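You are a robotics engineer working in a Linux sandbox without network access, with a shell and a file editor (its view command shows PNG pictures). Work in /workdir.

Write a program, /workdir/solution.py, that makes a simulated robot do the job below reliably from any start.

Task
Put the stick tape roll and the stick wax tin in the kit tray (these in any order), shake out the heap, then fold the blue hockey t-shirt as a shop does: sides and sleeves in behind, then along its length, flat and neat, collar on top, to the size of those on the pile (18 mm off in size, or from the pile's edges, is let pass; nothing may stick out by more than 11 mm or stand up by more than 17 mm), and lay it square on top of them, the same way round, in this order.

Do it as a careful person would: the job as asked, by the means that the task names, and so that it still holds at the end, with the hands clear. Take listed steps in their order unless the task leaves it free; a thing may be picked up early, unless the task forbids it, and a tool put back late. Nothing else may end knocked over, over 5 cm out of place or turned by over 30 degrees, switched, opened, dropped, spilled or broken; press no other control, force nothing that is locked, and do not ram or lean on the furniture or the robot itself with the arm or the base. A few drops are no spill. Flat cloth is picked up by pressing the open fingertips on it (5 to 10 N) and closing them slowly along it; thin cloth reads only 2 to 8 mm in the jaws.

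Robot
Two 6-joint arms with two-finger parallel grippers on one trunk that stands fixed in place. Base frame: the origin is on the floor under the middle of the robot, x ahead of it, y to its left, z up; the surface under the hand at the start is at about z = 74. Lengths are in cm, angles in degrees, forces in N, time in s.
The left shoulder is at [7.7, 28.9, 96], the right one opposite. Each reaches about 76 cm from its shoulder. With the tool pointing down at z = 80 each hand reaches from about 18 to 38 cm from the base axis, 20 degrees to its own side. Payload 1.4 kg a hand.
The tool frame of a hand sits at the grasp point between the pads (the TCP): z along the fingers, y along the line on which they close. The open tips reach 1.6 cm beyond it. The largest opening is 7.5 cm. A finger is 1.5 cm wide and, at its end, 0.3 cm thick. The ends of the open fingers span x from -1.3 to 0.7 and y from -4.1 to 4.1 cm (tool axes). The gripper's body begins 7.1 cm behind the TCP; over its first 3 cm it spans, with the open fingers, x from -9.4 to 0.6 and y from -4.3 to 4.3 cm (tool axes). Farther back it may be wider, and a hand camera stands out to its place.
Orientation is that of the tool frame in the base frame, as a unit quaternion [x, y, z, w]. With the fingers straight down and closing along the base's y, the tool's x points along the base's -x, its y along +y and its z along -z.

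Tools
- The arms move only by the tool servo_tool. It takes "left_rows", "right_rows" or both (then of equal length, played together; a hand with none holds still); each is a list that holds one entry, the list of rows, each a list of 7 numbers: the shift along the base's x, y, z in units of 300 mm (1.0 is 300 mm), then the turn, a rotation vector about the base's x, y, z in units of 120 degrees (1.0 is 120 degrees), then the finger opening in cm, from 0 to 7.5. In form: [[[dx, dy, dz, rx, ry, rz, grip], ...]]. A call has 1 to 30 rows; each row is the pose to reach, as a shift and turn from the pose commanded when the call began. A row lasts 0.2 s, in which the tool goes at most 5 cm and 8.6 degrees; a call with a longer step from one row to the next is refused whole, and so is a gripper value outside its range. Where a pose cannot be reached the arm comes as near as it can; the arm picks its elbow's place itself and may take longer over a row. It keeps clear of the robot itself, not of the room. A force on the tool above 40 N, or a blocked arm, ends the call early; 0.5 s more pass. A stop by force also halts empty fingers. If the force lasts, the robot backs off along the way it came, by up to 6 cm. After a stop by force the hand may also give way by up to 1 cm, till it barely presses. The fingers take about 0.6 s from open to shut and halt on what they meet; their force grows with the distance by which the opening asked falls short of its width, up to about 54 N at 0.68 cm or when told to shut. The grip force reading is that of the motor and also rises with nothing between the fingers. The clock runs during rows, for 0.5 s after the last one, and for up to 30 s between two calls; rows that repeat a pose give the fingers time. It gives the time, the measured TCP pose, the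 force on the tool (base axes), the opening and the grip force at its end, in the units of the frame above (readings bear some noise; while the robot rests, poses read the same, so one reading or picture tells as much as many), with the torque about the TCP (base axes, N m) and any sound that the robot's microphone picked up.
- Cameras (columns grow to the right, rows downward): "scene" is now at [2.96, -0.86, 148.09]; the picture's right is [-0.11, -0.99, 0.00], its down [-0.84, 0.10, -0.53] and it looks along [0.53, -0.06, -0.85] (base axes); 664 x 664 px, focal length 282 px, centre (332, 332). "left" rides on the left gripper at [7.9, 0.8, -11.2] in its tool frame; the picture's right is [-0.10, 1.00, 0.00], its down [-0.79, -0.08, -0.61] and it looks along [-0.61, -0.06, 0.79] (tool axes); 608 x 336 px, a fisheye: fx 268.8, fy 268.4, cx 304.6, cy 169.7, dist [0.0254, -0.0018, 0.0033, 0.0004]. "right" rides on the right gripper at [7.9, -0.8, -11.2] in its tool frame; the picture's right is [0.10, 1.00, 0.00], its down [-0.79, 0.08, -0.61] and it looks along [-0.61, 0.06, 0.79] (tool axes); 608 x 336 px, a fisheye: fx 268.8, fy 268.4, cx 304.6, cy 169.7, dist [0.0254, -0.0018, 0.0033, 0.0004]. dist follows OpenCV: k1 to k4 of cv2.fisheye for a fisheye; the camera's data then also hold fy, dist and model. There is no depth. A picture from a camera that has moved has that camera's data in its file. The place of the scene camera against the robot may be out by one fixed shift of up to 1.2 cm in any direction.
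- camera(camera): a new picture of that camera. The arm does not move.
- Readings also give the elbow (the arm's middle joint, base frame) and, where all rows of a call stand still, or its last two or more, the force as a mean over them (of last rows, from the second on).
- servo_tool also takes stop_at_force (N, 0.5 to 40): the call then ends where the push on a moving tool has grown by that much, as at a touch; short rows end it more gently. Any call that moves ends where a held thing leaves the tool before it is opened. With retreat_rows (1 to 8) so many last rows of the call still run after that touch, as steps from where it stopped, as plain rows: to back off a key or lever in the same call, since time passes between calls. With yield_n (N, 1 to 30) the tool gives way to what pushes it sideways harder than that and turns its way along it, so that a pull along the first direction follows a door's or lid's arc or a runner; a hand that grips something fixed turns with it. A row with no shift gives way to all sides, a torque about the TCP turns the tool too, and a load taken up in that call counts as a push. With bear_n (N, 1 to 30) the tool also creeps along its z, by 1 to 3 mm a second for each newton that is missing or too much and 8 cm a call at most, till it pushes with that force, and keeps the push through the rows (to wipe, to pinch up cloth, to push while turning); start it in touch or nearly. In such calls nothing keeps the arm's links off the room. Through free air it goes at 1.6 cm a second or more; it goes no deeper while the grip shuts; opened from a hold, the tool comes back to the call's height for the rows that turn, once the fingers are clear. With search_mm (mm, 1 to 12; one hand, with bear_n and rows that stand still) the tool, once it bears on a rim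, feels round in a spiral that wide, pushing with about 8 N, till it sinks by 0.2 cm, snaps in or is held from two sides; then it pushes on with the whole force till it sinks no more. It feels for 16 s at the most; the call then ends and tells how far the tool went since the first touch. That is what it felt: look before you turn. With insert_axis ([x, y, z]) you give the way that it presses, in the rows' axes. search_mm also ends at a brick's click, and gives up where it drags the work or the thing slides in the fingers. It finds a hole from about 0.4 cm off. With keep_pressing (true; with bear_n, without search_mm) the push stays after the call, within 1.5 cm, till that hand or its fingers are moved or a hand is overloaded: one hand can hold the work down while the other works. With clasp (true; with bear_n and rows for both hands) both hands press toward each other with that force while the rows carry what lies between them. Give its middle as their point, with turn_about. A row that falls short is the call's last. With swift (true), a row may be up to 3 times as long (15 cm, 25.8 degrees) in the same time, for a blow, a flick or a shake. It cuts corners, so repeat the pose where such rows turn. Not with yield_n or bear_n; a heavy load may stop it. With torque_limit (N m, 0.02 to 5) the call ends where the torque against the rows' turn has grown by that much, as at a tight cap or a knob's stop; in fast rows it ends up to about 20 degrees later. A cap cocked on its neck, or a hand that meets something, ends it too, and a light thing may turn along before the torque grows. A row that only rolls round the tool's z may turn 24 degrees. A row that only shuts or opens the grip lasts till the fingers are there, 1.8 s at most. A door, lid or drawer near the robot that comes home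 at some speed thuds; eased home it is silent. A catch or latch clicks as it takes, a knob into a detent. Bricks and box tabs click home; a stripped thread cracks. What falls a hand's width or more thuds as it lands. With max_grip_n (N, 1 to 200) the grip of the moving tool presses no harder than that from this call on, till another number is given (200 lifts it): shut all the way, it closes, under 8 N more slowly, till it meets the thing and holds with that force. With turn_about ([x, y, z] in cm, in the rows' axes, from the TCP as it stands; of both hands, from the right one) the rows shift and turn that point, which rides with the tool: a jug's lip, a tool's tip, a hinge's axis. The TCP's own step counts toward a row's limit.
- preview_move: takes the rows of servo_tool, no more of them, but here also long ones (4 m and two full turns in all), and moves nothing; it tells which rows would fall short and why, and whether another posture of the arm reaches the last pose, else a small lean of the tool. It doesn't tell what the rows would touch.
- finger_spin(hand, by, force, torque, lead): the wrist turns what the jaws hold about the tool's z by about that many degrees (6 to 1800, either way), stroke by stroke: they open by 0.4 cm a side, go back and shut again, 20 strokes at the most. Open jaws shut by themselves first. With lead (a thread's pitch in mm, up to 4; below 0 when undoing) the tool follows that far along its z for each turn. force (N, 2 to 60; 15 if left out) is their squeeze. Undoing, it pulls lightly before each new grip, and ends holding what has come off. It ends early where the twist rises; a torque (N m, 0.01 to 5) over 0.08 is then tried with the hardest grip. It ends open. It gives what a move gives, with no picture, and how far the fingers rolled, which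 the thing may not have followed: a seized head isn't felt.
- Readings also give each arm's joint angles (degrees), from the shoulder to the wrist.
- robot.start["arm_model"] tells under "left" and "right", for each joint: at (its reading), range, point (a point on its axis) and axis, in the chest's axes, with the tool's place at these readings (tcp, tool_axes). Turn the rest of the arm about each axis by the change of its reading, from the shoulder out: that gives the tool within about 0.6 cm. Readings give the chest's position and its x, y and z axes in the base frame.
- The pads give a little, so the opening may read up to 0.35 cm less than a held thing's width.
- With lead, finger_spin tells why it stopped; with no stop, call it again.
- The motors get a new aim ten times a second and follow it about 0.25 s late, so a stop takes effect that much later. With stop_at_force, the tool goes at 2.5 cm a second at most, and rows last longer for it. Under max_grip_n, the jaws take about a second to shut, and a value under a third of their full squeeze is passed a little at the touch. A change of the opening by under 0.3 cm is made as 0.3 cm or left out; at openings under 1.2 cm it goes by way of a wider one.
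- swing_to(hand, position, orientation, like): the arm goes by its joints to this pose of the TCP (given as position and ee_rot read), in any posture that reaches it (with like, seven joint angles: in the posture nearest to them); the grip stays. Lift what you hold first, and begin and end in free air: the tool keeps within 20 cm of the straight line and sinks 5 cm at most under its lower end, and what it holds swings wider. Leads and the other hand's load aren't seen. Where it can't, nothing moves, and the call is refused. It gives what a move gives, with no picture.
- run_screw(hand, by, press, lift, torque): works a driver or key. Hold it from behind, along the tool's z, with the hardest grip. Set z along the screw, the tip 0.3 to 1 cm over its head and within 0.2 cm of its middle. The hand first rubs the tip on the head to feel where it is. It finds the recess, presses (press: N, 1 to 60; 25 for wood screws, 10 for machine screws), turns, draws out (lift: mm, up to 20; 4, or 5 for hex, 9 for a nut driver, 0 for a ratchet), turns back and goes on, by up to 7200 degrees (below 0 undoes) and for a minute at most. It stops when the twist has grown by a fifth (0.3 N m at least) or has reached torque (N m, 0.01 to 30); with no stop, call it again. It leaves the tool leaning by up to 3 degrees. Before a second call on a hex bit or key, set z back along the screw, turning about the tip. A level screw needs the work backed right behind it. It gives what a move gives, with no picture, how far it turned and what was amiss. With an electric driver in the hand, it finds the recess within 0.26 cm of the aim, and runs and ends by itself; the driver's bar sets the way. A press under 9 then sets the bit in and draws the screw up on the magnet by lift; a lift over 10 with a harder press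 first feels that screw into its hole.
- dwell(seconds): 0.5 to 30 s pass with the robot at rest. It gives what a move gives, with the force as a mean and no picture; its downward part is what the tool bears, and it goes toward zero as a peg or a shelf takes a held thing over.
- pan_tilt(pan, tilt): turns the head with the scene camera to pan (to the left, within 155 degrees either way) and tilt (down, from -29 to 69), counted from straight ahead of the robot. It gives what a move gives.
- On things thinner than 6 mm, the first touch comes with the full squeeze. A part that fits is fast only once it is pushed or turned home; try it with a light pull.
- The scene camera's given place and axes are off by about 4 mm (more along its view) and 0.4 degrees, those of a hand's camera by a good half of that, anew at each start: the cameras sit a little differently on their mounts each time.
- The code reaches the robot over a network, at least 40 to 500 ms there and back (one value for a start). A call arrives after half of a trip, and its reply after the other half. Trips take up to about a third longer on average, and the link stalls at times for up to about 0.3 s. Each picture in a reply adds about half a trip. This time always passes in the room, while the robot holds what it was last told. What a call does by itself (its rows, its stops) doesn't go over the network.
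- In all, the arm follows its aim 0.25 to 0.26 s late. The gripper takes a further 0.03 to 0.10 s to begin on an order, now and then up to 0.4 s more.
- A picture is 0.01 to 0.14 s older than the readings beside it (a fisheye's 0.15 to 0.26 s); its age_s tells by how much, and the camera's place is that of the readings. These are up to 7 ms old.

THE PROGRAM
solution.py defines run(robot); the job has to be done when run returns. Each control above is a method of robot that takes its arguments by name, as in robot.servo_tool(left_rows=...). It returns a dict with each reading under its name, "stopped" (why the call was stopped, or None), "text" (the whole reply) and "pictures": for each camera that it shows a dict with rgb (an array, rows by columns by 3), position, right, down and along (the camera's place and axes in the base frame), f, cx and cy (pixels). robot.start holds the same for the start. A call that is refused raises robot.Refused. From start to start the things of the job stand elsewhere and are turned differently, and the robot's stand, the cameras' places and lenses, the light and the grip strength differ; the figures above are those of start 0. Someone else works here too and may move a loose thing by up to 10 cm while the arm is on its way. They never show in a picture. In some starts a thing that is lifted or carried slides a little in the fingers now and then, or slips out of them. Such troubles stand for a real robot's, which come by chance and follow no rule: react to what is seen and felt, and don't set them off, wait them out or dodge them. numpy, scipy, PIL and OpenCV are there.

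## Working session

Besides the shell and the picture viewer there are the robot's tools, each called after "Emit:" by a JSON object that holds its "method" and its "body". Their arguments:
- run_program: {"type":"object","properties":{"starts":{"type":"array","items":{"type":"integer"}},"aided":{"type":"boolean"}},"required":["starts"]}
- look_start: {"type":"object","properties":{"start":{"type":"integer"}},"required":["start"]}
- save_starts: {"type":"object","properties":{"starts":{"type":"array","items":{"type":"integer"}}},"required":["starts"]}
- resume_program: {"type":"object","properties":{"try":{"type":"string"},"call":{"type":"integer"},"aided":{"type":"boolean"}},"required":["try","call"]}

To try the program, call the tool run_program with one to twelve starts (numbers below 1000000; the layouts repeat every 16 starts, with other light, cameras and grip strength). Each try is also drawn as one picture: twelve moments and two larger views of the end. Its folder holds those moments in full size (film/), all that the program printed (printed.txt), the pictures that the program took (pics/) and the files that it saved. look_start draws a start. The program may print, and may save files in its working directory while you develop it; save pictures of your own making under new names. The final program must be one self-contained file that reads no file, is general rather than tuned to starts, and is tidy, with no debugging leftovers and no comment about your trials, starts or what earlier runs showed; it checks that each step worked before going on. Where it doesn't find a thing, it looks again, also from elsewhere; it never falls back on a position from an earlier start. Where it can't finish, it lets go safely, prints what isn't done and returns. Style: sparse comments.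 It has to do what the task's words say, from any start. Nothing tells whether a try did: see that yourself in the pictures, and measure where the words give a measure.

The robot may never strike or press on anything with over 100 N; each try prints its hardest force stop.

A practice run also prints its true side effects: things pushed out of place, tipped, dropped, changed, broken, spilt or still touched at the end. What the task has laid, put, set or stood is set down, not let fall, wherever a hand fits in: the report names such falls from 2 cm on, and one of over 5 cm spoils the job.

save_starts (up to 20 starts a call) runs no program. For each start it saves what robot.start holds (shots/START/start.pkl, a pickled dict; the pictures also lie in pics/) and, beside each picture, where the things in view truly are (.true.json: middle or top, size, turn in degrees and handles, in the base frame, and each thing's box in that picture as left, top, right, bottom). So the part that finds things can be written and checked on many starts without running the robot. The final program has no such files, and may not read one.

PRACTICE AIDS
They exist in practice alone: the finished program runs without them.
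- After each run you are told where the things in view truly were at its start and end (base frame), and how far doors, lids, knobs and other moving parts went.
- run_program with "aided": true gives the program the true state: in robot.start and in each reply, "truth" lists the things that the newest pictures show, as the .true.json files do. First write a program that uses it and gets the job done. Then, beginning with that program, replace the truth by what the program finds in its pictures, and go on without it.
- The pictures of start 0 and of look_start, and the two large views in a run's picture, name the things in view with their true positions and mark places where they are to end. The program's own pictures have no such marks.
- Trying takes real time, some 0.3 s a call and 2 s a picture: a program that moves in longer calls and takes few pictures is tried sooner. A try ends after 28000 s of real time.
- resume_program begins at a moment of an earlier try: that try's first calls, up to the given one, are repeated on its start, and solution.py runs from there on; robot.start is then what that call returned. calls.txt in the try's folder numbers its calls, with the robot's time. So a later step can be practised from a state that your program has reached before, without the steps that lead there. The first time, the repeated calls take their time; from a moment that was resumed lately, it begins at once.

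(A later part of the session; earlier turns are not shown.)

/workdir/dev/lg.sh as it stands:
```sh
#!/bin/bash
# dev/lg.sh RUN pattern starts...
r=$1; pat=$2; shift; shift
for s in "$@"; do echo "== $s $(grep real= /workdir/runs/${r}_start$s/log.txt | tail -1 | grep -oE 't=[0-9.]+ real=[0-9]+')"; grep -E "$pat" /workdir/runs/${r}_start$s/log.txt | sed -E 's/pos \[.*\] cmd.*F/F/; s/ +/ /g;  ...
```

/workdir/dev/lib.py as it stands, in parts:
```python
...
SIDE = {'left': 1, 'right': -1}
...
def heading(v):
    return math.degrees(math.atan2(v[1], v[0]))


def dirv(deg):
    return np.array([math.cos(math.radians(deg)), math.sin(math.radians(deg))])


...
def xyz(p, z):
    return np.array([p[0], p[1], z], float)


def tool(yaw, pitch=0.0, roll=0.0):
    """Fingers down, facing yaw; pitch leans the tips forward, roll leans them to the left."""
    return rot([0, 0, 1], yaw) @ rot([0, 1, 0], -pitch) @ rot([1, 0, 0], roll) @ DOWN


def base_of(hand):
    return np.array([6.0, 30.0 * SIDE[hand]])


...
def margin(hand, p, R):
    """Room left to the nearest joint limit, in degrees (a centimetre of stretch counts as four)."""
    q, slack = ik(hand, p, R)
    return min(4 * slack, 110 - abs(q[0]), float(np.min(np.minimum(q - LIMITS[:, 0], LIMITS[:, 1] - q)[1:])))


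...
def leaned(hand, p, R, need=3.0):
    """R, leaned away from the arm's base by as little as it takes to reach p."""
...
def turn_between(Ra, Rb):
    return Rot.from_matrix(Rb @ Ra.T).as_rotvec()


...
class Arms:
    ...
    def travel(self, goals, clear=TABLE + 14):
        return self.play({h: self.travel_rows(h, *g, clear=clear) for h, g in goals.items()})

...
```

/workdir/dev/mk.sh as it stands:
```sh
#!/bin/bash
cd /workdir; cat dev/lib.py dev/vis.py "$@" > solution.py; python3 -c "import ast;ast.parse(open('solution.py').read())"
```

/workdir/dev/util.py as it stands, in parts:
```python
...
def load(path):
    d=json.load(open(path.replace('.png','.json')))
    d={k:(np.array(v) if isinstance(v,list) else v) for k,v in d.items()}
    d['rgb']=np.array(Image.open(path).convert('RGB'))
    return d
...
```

View /workdir/v/a.png

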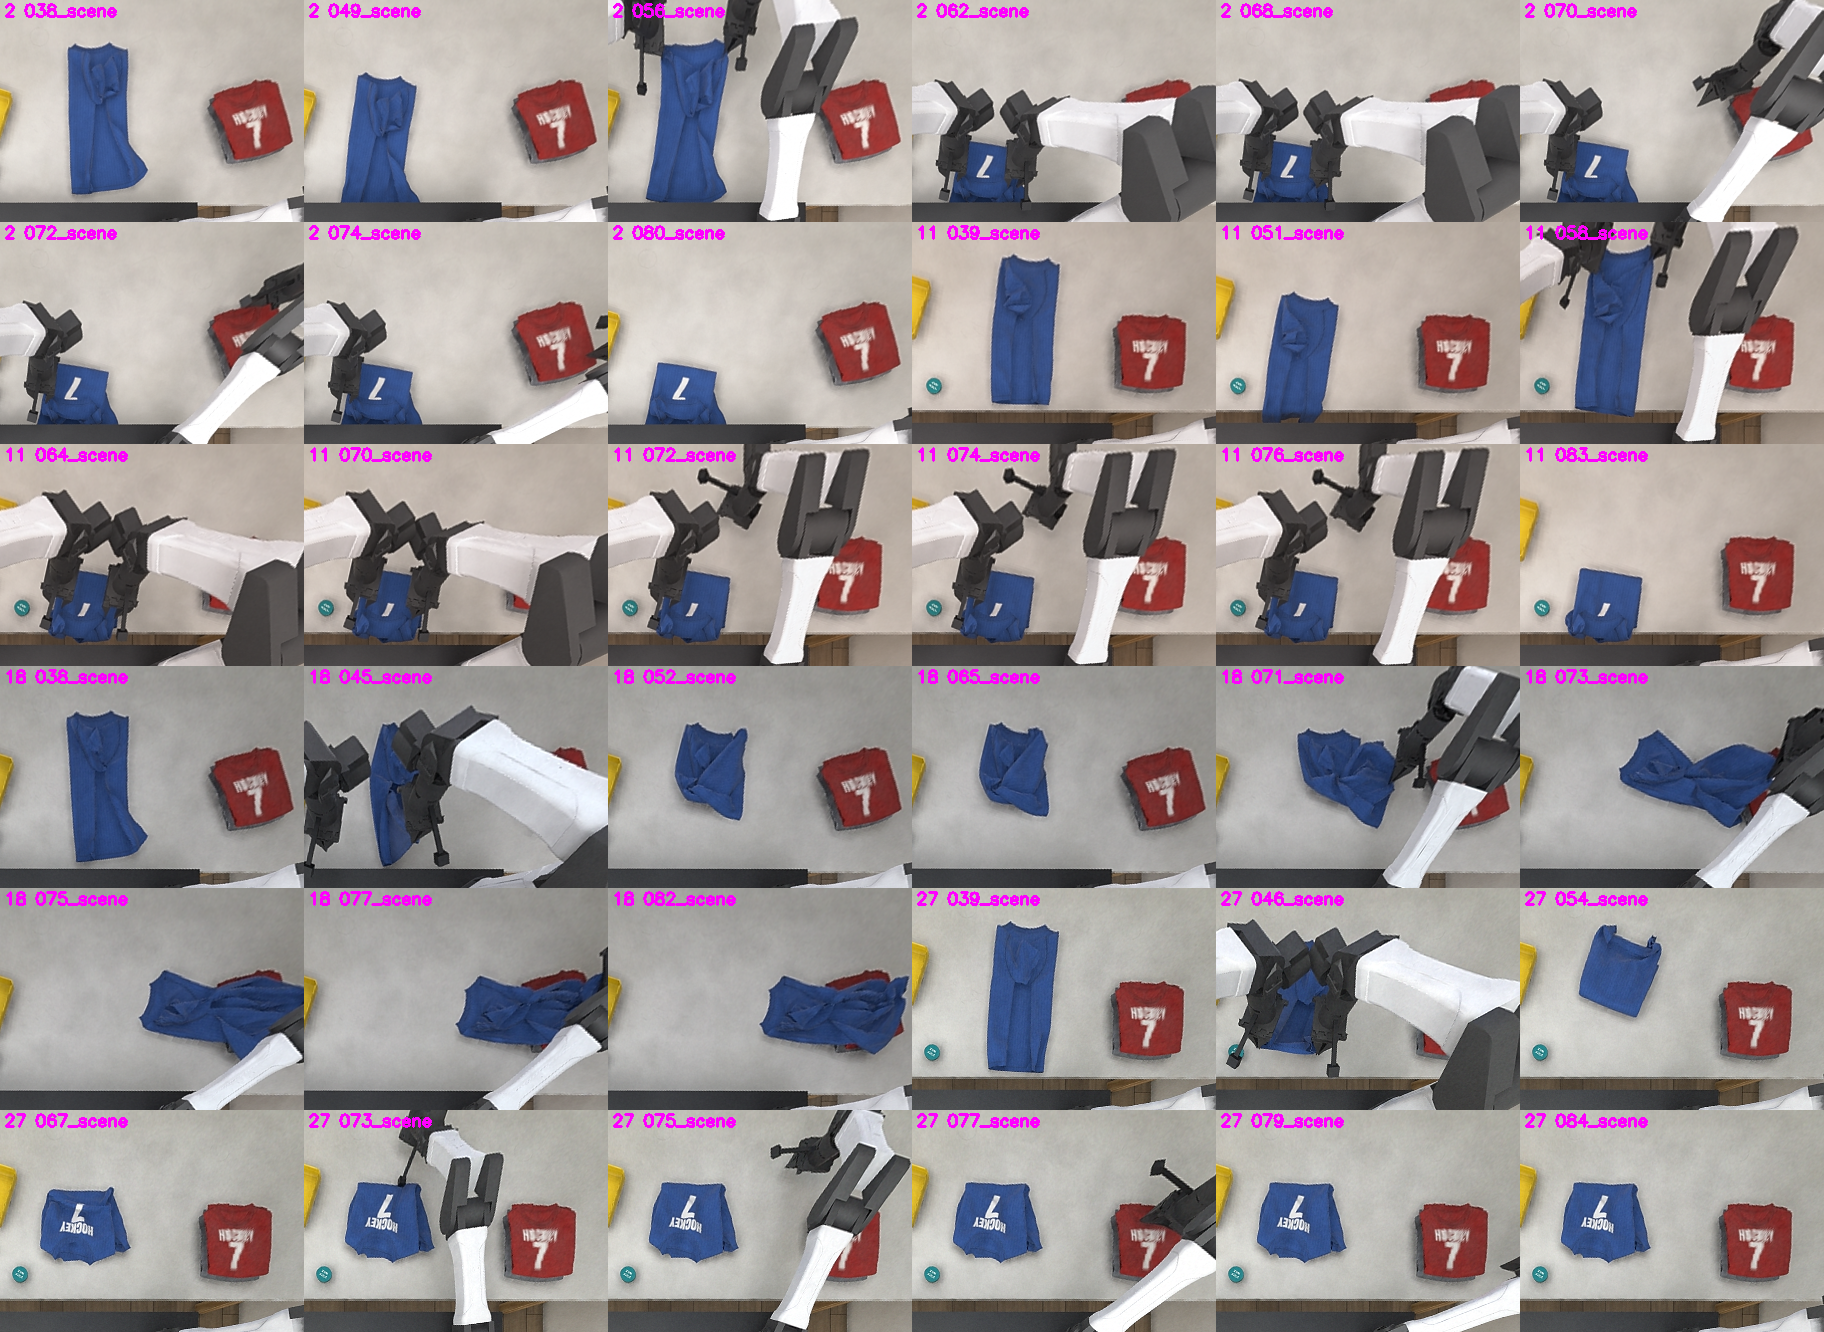

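```bash
cd /workdir; dev/lg.sh 009 'HELD|PTS|tail' 8; SKIP=1 FLOW=1 ONLY=scene RES=0.25 BOX="(20,80,-60,35)" python3 dev/show.py 4 runs/009_start8; cat > dev/probe.py <<'E'

import pickle, os
def run(robot):
    A = Arms(robot)
    A.travel({h: (np.array([36, 22 * s, 96.0]), tool(-10 * s)) for h, s in SIDE.items()})
    rng = np.random.default_rng(int(os.getcwd().split('start')[-1]))
    out = []
    def rows(h, poses):
        p0, R0 = A.cmd[h]
        return [[[*map(float, (p - p0) / 30), *map(float, np.degrees(turn_between(R0, R)) / 120), 3.0] for p, R in poses]]
    t0 = time.time()
    n = 0
    while time.time() - t0 < 100 and n < 260:
        if n % 4 == 3:
            h = 'right'
            a = rng.uniform(-80, 70); z = rng.uniform(76, 100)
            R = tool(a + rng.uniform(-90, 90), rng.uniform(-10, 25))
            poses = {h: [(xyz(base_of(h) + r * dirv(a), z), R) for r in np.linspace(34, 8, 30)]}
        else:
            c = np.array([rng.uniform(22, 55), rng.uniform(-25, 15), rng.uniform(76, 100)])
            d = xyz(dirv(90 + rng.uniform(-90, 90)), 0)
            poses = {}
            for h, s in SIDE.items():
                e = c + s * d * 9
                R = tool(heading(e[:2] - base_of(h)) + rng.uniform(-70, 70), rng.choice([0, rng.uniform(0, 35)]))
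                R = leaned(h, e, R, 8)
                poses[h] = [(c + s * d * g + [0, s * k, 0], R) for g, k in zip(np.linspace(14, 1, 30), np.linspace(12, 0, 30) ** 2 / 12)]
            if min(margin(h, *q) for h in SIDE for q in poses[h][:24:3]) < 2:
                continue
        n += 1
        try:
            r = robot.preview_move(**{h + '_rows': rows(h, p) for h, p in poses.items()})
            out.append((poses, r['text']))
        except Exception as e:
            out.append((poses, 'ERR ' + str(e)))
    pickle.dump(out, open('probe.pkl', 'wb'))
E
dev/mk.sh dev/probe.py
```

```text
== 8 t=84.2 real=752
 HELD streak right w 0.71 slvL 2.4
 PTS streak [[39, 2, 75], [42, -8, 76], [38, -38, 89], [44, -17, 74], [37, -38, 86]] open 0.25 top 91.5
tail [38.5 3. ] [0.35 0.94]
 HELD streak left w 0.27 hemR 1.9
 PTS streak [[36, 29, 89], [42, 30, 80], [42, -8, 76], [42, 3, 77], [30, -6, 74]] open 0.27 top 91.1
tail [ 30.75 -10.75] [-0.56 -0.83]
 HELD both left w 0.27 hemR 1.9
 HELD both right w 0.37 neck 6.1
 PTS both [[50, 8, 118], [56, -10, 99], [58, -42, 101], [54, -20, 101], [55, -44, 114]] open 0.16 top 121.8
 PTS diag [[30, 7, 75], [56, -10, 74], [50, -45, 74], [52, -21, 75], [33, -42, 74]] open 0.51 top 77.6
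```

View /workdir/v/a.png

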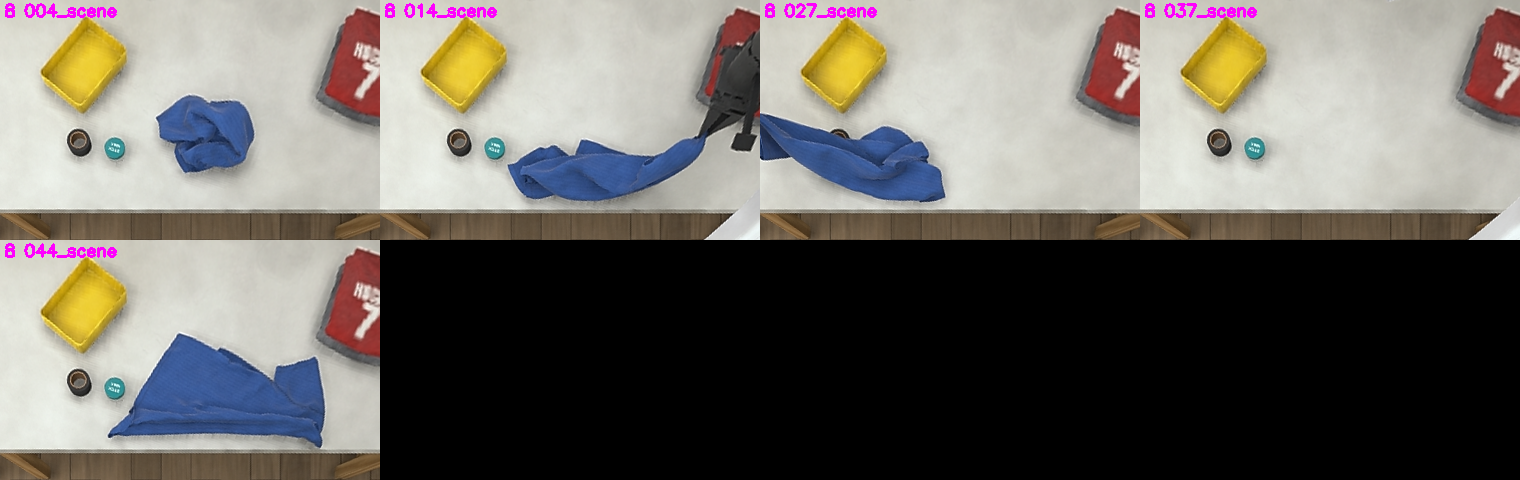

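Emit:
{"method": "run_program", "body": {"starts": [2,3,4]}}

```text
start 2: the program ran to its end; ended at 16 s after 132 calls; force stops 0; side effects: none; picture: runs/010_start2/film.png
truly, at the start (base frame, cm): stick tape roll middle [30.1, 26.8, 75.2], turned -71.0 degrees; tray top [46.3, 19.0, 74.4], turned -109.0 degrees; stick wax tin middle [28.3, 17.9, 75.2], turned 87.0 degrees; blue hockey t-shirt middle [48.8, -18.3, 74.2], its own corners (two of the hem, then the upper outer ends) [[22.8, -36.6, 74.2], [22.8, -0.1, 74.2], [61.4, 9.1, 74.3], [61.5, -45.7, 74.3]], the middle of its top edge [71.2, -18.3, 74.2], 100% lying open; kit tray middle [46.3, 19.0, 75.7], turned -109.0 degrees
truly, at the end (base frame, cm): stick tape roll middle [30.1, 26.8, 75.2], turned -71.0 degrees; tray top [46.3, 19.0, 74.4], turned -109.0 degrees; stick wax tin middle [28.3, 17.9, 75.2], turned 87.0 degrees; blue hockey t-shirt middle [48.8, -18.3, 74.2], its own corners (two of the hem, then the upper outer ends) [[22.8, -36.6, 74.2], [22.8, -0.1, 74.2], [61.4, 9.1, 74.3], [61.5, -45.7, 74.3]], the middle of its top edge [71.2, -18.3, 74.2], 100% lying open; kit tray middle [46.3, 19.0, 75.7], turned -109.0 degrees

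start 3: the program ran to its end; ended at 9 s after 145 calls; force stops 0; side effects: none; picture: runs/010_start3/film.png
truly, at the start (base frame, cm): stick tape roll middle [32.9, 15.5, 75.2], turned 45.0 degrees; tray top [59.5, 16.4, 74.4], turned -57.0 degrees; stick wax tin middle [42.6, 18.5, 75.2], turned -119.0 degrees; blue hockey t-shirt middle [54.3, -22.3, 74.2], its own corners (two of the hem, then the upper outer ends) [[28.0, -40.1, 74.2], [28.7, -3.6, 74.3], [67.5, 4.9, 74.3], [66.5, -50.0, 74.3]], the middle of its top edge [76.7, -22.7, 74.2], 100% lying open; kit tray middle [59.5, 16.4, 75.7], turned -57.0 degrees
truly, at the end (base frame, cm): stick tape roll middle [32.9, 15.5, 75.2], turned 45.0 degrees; tray top [59.5, 16.4, 74.4], turned -57.0 degrees; stick wax tin middle [42.6, 18.5, 75.2], turned -119.0 degrees; blue hockey t-shirt middle [54.3, -22.3, 74.2], its own corners (two of the hem, then the upper outer ends) [[28.0, -40.1, 74.2], [28.7, -3.6, 74.3], [67.5, 4.9, 74.3], [66.5, -50.0, 74.3]], the middle of its top edge [76.7, -22.7, 74.2], 100% lying open; kit tray middle [59.5, 16.4, 75.7], turned -57.0 degrees

start 4: the program ran to its end; ended at 29 s after 98 calls; force stops 0; side effects: none; picture: runs/010_start4/film.png
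truly, at the start (base frame, cm): stick tape roll middle [44.8, 32.4, 75.2], turned -88.0 degrees; tray top [53.6, 17.0, 74.4], turned -104.0 degrees; stick wax tin middle [27.9, 17.0, 75.2], turned -88.0 degrees; blue hockey t-shirt middle [52.2, -19.3, 74.2], its own corners (two of the hem, then the upper outer ends) [[25.7, -36.9, 74.2], [26.7, -0.4, 74.3], [65.6, 7.8, 74.3], [64.1, -47.1, 74.3]], the middle of its top edge [74.6, -19.9, 74.2], 100% lying open; kit tray middle [53.6, 17.0, 75.7], turned -104.0 degrees
truly, at the end (base frame, cm): stick tape roll middle [44.8, 32.4, 75.2], turned -88.0 degrees; tray top [53.6, 17.0, 74.4], turned -104.0 degrees; stick wax tin middle [27.9, 17.0, 75.2], turned -88.0 degrees; blue hockey t-shirt middle [52.2, -19.3, 74.2], its own corners (two of the hem, then the upper outer ends) [[25.7, -36.9, 74.2], [26.7, -0.4, 74.3], [65.6, 7.8, 74.3], [64.1, -47.1, 74.3]], the middle of its top edge [74.6, -19.9, 74.2], 100% lying open; kit tray middle [53.6, 17.0, 75.7], turned -104.0 degrees
```

```bash
cd /workdir; python3 - <<'E'
import pickle,glob
for f in glob.glob('runs/010_start*/probe.pkl'):
    o=pickle.load(open(f,'rb')); print(len(o))
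for p,t in o[:4]: print(t[:600]); print()
E
```

```text
97
131
144
every row is in reach

right hand would fall short: row 3, 4, 5, 6, 7, 8, 9, 10, 11, 12, 13, 14, 15, 16, 17, 18, 19, 20, 21, 22, 23, 24, 25, 26, 27, 28, 29, 30 (row 3: the arm would meet the robot's body; short by 1.3 cm and 0.0 degrees; another posture of the arm reaches the last pose)

left hand would fall short: row 29, 30 (row 29: the arm would meet the other arm; short by 0.5 cm and 0.0 degrees; no clear posture reaches the last pose from here; it does with the tool turned by [-28.0, -12.0, 3.0] degrees about the base axes)
right hand would fall short: row 29 (row 29: the arm would meet the other arm; short by 0.3 cm and 0.0 degrees; another posture of the arm reaches the last pose)

right hand would fall short: row 29, 30 (row 29: the arm would meet the robot's body; short by 1.0 cm and 0.0 degrees; no clear posture reaches the last pose from here)
```

```bash
cd /workdir; ls; wc -l dev/*.py; cat dev/mk.sh; cat dev/lib.py
```

```text
dev
pics
runs
shots
solution.py
start0
v
   15 dev/all.py
   84 dev/common.py
   32 dev/e1.py
    6 dev/e2.py
   30 dev/e3.py
   46 dev/e4.py
  212 dev/e5.py
  243 dev/e6.py
  315 dev/lib.py
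   47 dev/mock.py
  101 dev/moves.py
   36 dev/probe.py
   19 dev/show.py
  135 dev/things.py
   18 dev/util.py
  194 dev/vis.py
 1533 total
#!/bin/bash
cd /workdir; cat dev/lib.py dev/vis.py "$@" > solution.py; python3 -c "import ast;ast.parse(open('solution.py').read())"
import math
import time
import numpy as np
import cv2
from scipy.spatial.transform import Rotation as Rot

SIDE = {'left': 1, 'right': -1}
TABLE = 74.0
DOWN = np.diag([-1.0, 1.0, -1.0])
LIMITS = np.array([[-148, 173], [-88, 118], [2, 175], [-88, 88], [2, 178], [-118, 118]], float)


def unit(v):
    v = np.asarray(v, float)
    return v / max(np.linalg.norm(v), 1e-9)


def rot(axis, deg):
    return Rot.from_rotvec(unit(axis) * math.radians(deg)).as_matrix()


def heading(v):
    return math.degrees(math.atan2(v[1], v[0]))


def dirv(deg):
    return np.array([math.cos(math.radians(deg)), math.sin(math.radians(deg))])


def wrap(a, period=360.0):
    return (a + period / 2) % period - period / 2


def xyz(p, z):
    return np.array([p[0], p[1], z], float)


def tool(yaw, pitch=0.0, roll=0.0):
    """Fingers down, facing yaw; pitch leans the tips forward, roll leans them to the left."""
    return rot([0, 0, 1], yaw) @ rot([0, 1, 0], -pitch) @ rot([1, 0, 0], roll) @ DOWN


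def base_of(hand):
    return np.array([6.0, 30.0 * SIDE[hand]])


def ik(hand, p, R):
    w6 = np.asarray(p, float) - 4.4 * R[:, 0] - 16.7 * R[:, 2]
    v = w6[:2] - base_of(hand)
    phi = math.atan2(v[1], v[0])
    u = np.array([math.cos(phi), math.sin(phi), 0.0])
    n = np.array([-u[1], u[0], 0.0])
    z = R[:, 2]
    side = float(np.clip(z @ n, -1, 1))
    d = unit(z - side * n)
    pitch = math.degrees(math.atan2(d @ u, d[2])) % 360
    if pitch > 300:
        pitch -= 360
    w5 = w6 - 7.35 * d
    r, h = (w5[:2] - base_of(hand)) @ u[:2] - 2.0, w5[2] - 96.0
    dist = math.hypot(r, h)
    c = (dist ** 2 - 26.4 ** 2 - 25.22 ** 2) / (2 * 26.4 * 25.22)
    bend = math.acos(np.clip(c, -1, 1))
    q2 = math.degrees(math.atan2(r, h) - math.atan2(25.22 * math.sin(bend), 26.4 + 25.22 * math.cos(bend)))
    q4 = math.degrees(bend) + 13.76
    x0 = np.cross(n, d)
    roll = math.degrees(math.atan2(np.cross(x0, R[:, 0]) @ z, x0 @ R[:, 0]))
    q = np.array([math.degrees(phi), q2, q4, pitch - q2 - q4, 90 + math.degrees(math.asin(side)), roll])
    return q, 51.62 - dist


def margin(hand, p, R):
    """Room left to the nearest joint limit, in degrees (a centimetre of stretch counts as four)."""
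    q, slack = ik(hand, p, R)
    return min(4 * slack, 110 - abs(q[0]), float(np.min(np.minimum(q - LIMITS[:, 0], LIMITS[:, 1] - q)[1:])))


def project(pic, P):
    d = np.asarray(P, float) - pic['position']
    x, y, z = d @ pic['right'], d @ pic['down'], d @ pic['along']
    if pic.get('model') == 'fisheye':
        r = np.maximum(np.hypot(x, y), 1e-9)
        t = np.arctan2(r, z)
        k = pic['dist']
        td = t * (1 + k[0] * t ** 2 + k[1] * t ** 4 + k[2] * t ** 6 + k[3] * t ** 8)
        return np.stack([pic['cx'] + pic['f'] * td * x / r, pic['cy'] + pic['fy'] * td * y / r], -1)
    z = np.maximum(z, 1e-3)
    return np.stack([pic['cx'] + pic['f'] * x / z, pic['cy'] + pic['f'] * y / z], -1)


def rays(pic, uv):
    uv = np.asarray(uv, float)
    x = (uv[..., 0] - pic['cx']) / pic['f']
    y = (uv[..., 1] - pic['cy']) / pic.get('fy', pic['f'])
    z = np.ones_like(x)
    if pic.get('model') == 'fisheye':
        td = np.maximum(np.hypot(x, y), 1e-9)
        t, k = td.copy(), pic['dist']
        for _ in range(8):
            t = td / (1 + k[0] * t ** 2 + k[1] * t ** 4 + k[2] * t ** 6 + k[3] * t ** 8)
        x, y, z = x / td * np.sin(t), y / td * np.sin(t), np.cos(t)
    d = x[..., None] * pic['right'] + y[..., None] * pic['down'] + z[..., None] * pic['along']
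    return d / np.linalg.norm(d, axis=-1, keepdims=True)


def on_plane(pic, uv, z):
    d = rays(pic, uv)
    return pic['position'] + d * ((z - pic['position'][2]) / d[..., 2])[..., None]


def plan_view(pic, z=TABLE, box=(10, 100, -105, 55), res=0.2):
    xs = np.arange(box[1], box[0], -res)
    ys = np.arange(box[3], box[2], -res)
    P = np.stack(np.broadcast_arrays(xs[:, None], ys[None, :], np.float64(z)), -1)
    uv = project(pic, P).astype(np.float32) - 0.5
    return cv2.remap(pic['rgb'], uv[..., 0], uv[..., 1], cv2.INTER_CUBIC)


def fk(hand, q):
    u = xyz(dirv(q[0]), 0)
    n = np.array([-u[1], u[0], 0.0])
    up = np.array([0, 0, 1.0])

    def along(a):
        return math.sin(math.radians(a)) * u + math.cos(math.radians(a)) * up
    d = along(q[1] + q[2] + q[3])
    w6 = xyz(base_of(hand), 96) + 2 * u + 26.4 * along(q[1]) + 25.22 * along(q[1] + q[2] - 13.76) + 7.35 * d
    s = math.radians(q[4] - 90)
    z = math.cos(s) * d + math.sin(s) * n
    x = rot(z, q[5]) @ np.cross(n, d)
    return w6 + 16.7 * z + 4.4 * x, np.stack([x, np.cross(z, x), z], 1)


def leaned(hand, p, R, need=3.0):
    """R, leaned away from the arm's base by as little as it takes to reach p."""
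    v = unit(np.asarray(p)[:2] - base_of(hand))
    best = (-1e9, R)
    for a in range(0, 100, 2):
        R2 = rot([v[1], -v[0], 0], a) @ R
        m = margin(hand, p, R2)
        if m >= need:
            return R2
        best = max(best, (m, R2), key=lambda b: b[0])
    return best[1]


def pinch_pose(hand, p, facing, z=TABLE, slack=40):
    """The most upright tool with both fingertips level at p, closing across the line of facing."""
    best = None
    for off in sorted(range(-slack, slack + 1, 5), key=abs):
        for f in (facing + off, facing + off + 180):
            for pitch in (0, 5, 10, 15, 20, 25, 30, 34, 38):
                cost = abs(off) + 0.6 * pitch + 0.1 * abs(wrap(f - heading(np.asarray(p)[:2] - base_of(hand))))
                if best and cost >= best[0]:
                    break
                R = tool(f, pitch)
                if min(margin(hand, xyz(p, z + h), R) for h in (0.5, 4)) >= 3:
                    best = (cost, wrap(f), pitch)
                    break
    return best


def turn_between(Ra, Rb):
    return Rot.from_matrix(Rb @ Ra.T).as_rotvec()


def blend(a, b, t):
    return (a[0] + (b[0] - a[0]) * t, Rot.from_rotvec(turn_between(a[1], b[1]) * t).as_matrix() @ a[1],
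            a[2] + (b[2] - a[2]) * t)


def steps_needed(a, b, step=4.8, turn=8.3):
    return max(1, math.ceil(np.linalg.norm(b[0] - a[0]) / step),
               math.ceil(np.degrees(np.linalg.norm(turn_between(a[1], b[1]))) / turn))


class Arms:
    def __init__(self, robot):
        self.robot = robot
        self.last = robot.start
        self.cmd = {h: self.pose(h) for h in SIDE}
        self.grip = {h: (0.0 if self.last[h + '_grasp_force'] > 5 else min(7.5, round(self.last[h + '_width'], 1))) for h in SIDE}
        self.unsure = {h: True for h in SIDE}
        self.white = {}

    def pose(self, hand):
        return np.array(self.last[hand + '_position'], float), Rot.from_quat(self.last[hand + '_ee_rot']).as_matrix()

    def pos(self, hand):
        return self.pose(hand)[0]

    def width(self, hand):
        return self.last[hand + '_width']

    def now(self, hand):
        return (*self.cmd[hand], self.grip[hand])

    def play(self, rows, **kw):
        """rows: hand -> list of (position, rotation, opening), all in the base frame."""
        n = max(len(r) for r in rows.values())
        rows = {h: [self.now(h)] + r + [r[-1]] * (n - len(r)) for h, r in rows.items()}
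        k = 3 if kw.get('swift') else 1
        fine = {h: [] for h in rows}
        for i in range(n):
            m = max(steps_needed(r[i], r[i + 1], 4.8 * k, 8.3 * k) for r in rows.values())
            for h, r in rows.items():
                fine[h] += [blend(r[i], r[i + 1], (j + 1) / m) for j in range(m)]
        for i in range(0, len(fine[h]), 30):
            args = {}
            for h, r in fine.items():
                p0, R0 = self.cmd[h]
                args[h + '_rows'] = [[[*map(float, (p - p0) / 30), *map(float, np.degrees(turn_between(R0, R)) / 120),
                                       float(np.clip(g, 0, 7.5))] for p, R, g in r[i:i + 30]]]
            self.last = self.robot.servo_tool(**args, **kw)
            short = [k for k in self.last if 'out of reach' in k]
            cut = bool(short or self.last['stopped'])
            if cut:
                log('   !', self.last['stopped'], [(k, self.last[k]) for k in short])
            for h, r in fine.items():
                p, R, self.grip[h] = r[i:i + 30][-1]
                self.cmd[h] = (np.array(p, float), R)
                if cut:
                    self.cmd[h], self.unsure[h] = self.pose(h), True
                elif 'bear_n' in kw:
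                    self.cmd[h], self.unsure[h] = (self.pos(h), R), True
                elif self.unsure[h] and i + 30 >= len(r) and p[2] > TABLE + 4:
                    self.cmd[h], self.unsure[h] = self.pose(h), False
            if cut:
                return False
        return True

    def line(self, hand, p=None, R=None, grip=None, n=1, step=4.5, start=None):
        a = start or self.now(hand)
        b = (a[0] if p is None else np.asarray(p, float), a[1] if R is None else R, a[2] if grip is None else grip)
        n = max(n, steps_needed(a, b, step))
        return [(*blend(a, b, (i + 1) / n)[:2], b[2]) for i in range(n)]

    def move(self, hand, p=None, R=None, grip=None, n=1, step=4.5, **kw):
        return self.play({hand: self.line(hand, p, R, grip, n, step)}, **kw)

    def arc(self, hand, p, R, grip=None, start=None, floor=None):
        """Rows that swing round the arm's base, by way of its joint angles."""
        p0, R0, g0 = start or self.now(hand)
        g = g0 if grip is None else grip
        qa, qb = ik(hand, p0, R0)[0], ik(hand, p, R)[0]
        ea, eb = p0 - fk(hand, qa)[0], p - fk(hand, qb)[0]
        way = [(p0, R0, g)]
        for t in np.arange(1, 61) / 60:
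            pp, RR = fk(hand, qa + (qb - qa) * t)
            pp = pp + ea * (1 - t) + eb * t
            pp[2] = max(pp[2], min(p0[2], p[2]))
            way.append((pp, RR, g))
        way[-1] = (np.asarray(p, float), R, g)
        rows, prev = [], way[0]
        for a, b in zip(way[1:], way[2:]):
            if steps_needed(prev, b) > 1:
                rows.append(a)
                prev = a
        return [(pp, leaned(hand, pp, RR, 1.0), gg) for pp, RR, gg in rows] + [way[-1]]

    def travel_rows(self, hand, p, R, grip=None, clear=TABLE + 14):
        """Up, across at a safe height, and down to the pose."""
        rows = [self.now(hand)]
        p0, R0, g0 = rows[0]
        grip = g0 if grip is None else grip
        if p0[2] < clear - 1:
            rows += self.line(hand, xyz(p0, clear), leaned(hand, xyz(p0, clear), R0))
        over = xyz(p, max(p[2], clear))
        rows += self.arc(hand, over, leaned(hand, over, R) if p[2] < clear else R, grip, start=rows[-1])
        if p[2] < clear:
            rows += self.line(hand, p, R, start=rows[-1], step=3.5)
        return rows[1:]

    def travel(self, goals, clear=TABLE + 14):
        return self.play({h: self.travel_rows(h, *g, clear=clear) for h, g in goals.items()})

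    def park_pose(self, hand):
        a = 80 * SIDE[hand]
        return xyz(base_of(hand) + 28 * dirv(a), 96), tool(a)

    def park(self, *hands):
        return self.travel({h: self.park_pose(h) for h in hands or SIDE})

    def picture(self, name):
        r = self.robot.camera(camera=name)
        self.truth = r.get('truth')
        return r['pictures'][name]

    def scene(self):
        return View(self.picture('scene'))

    def close_up(self, hand):
        self.last = self.robot.dwell(seconds=0.5)
        view = View(self.picture(hand), self.pose(hand), self.width(hand), self.white.get(hand))
        self.white[hand] = view.white
        return view



LOG = open('log.txt', 'a') if __name__ != 'lib' else None
T0 = time.time()


def log(*a):
    with np.printoptions(precision=2, suppress=True):
        print(*a, file=LOG, flush=True)


def state(A, hand, tag=''):
    r = A.last
    log(f"{tag:8s} t={r['clock']:.1f} real={time.time() - T0:.0f}", hand, 'pos', r[hand + '_position'], 'cmd', A.cmd[hand][0], 'F', r[hand + '_ft_force'], 'w', r[hand + '_width'], 'gf', r[hand + '_grasp_force'], r['stopped'] or '')


def shirt_truth(A):
    return [t for t in A.truth if 'blue' in t['name']][0]
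```

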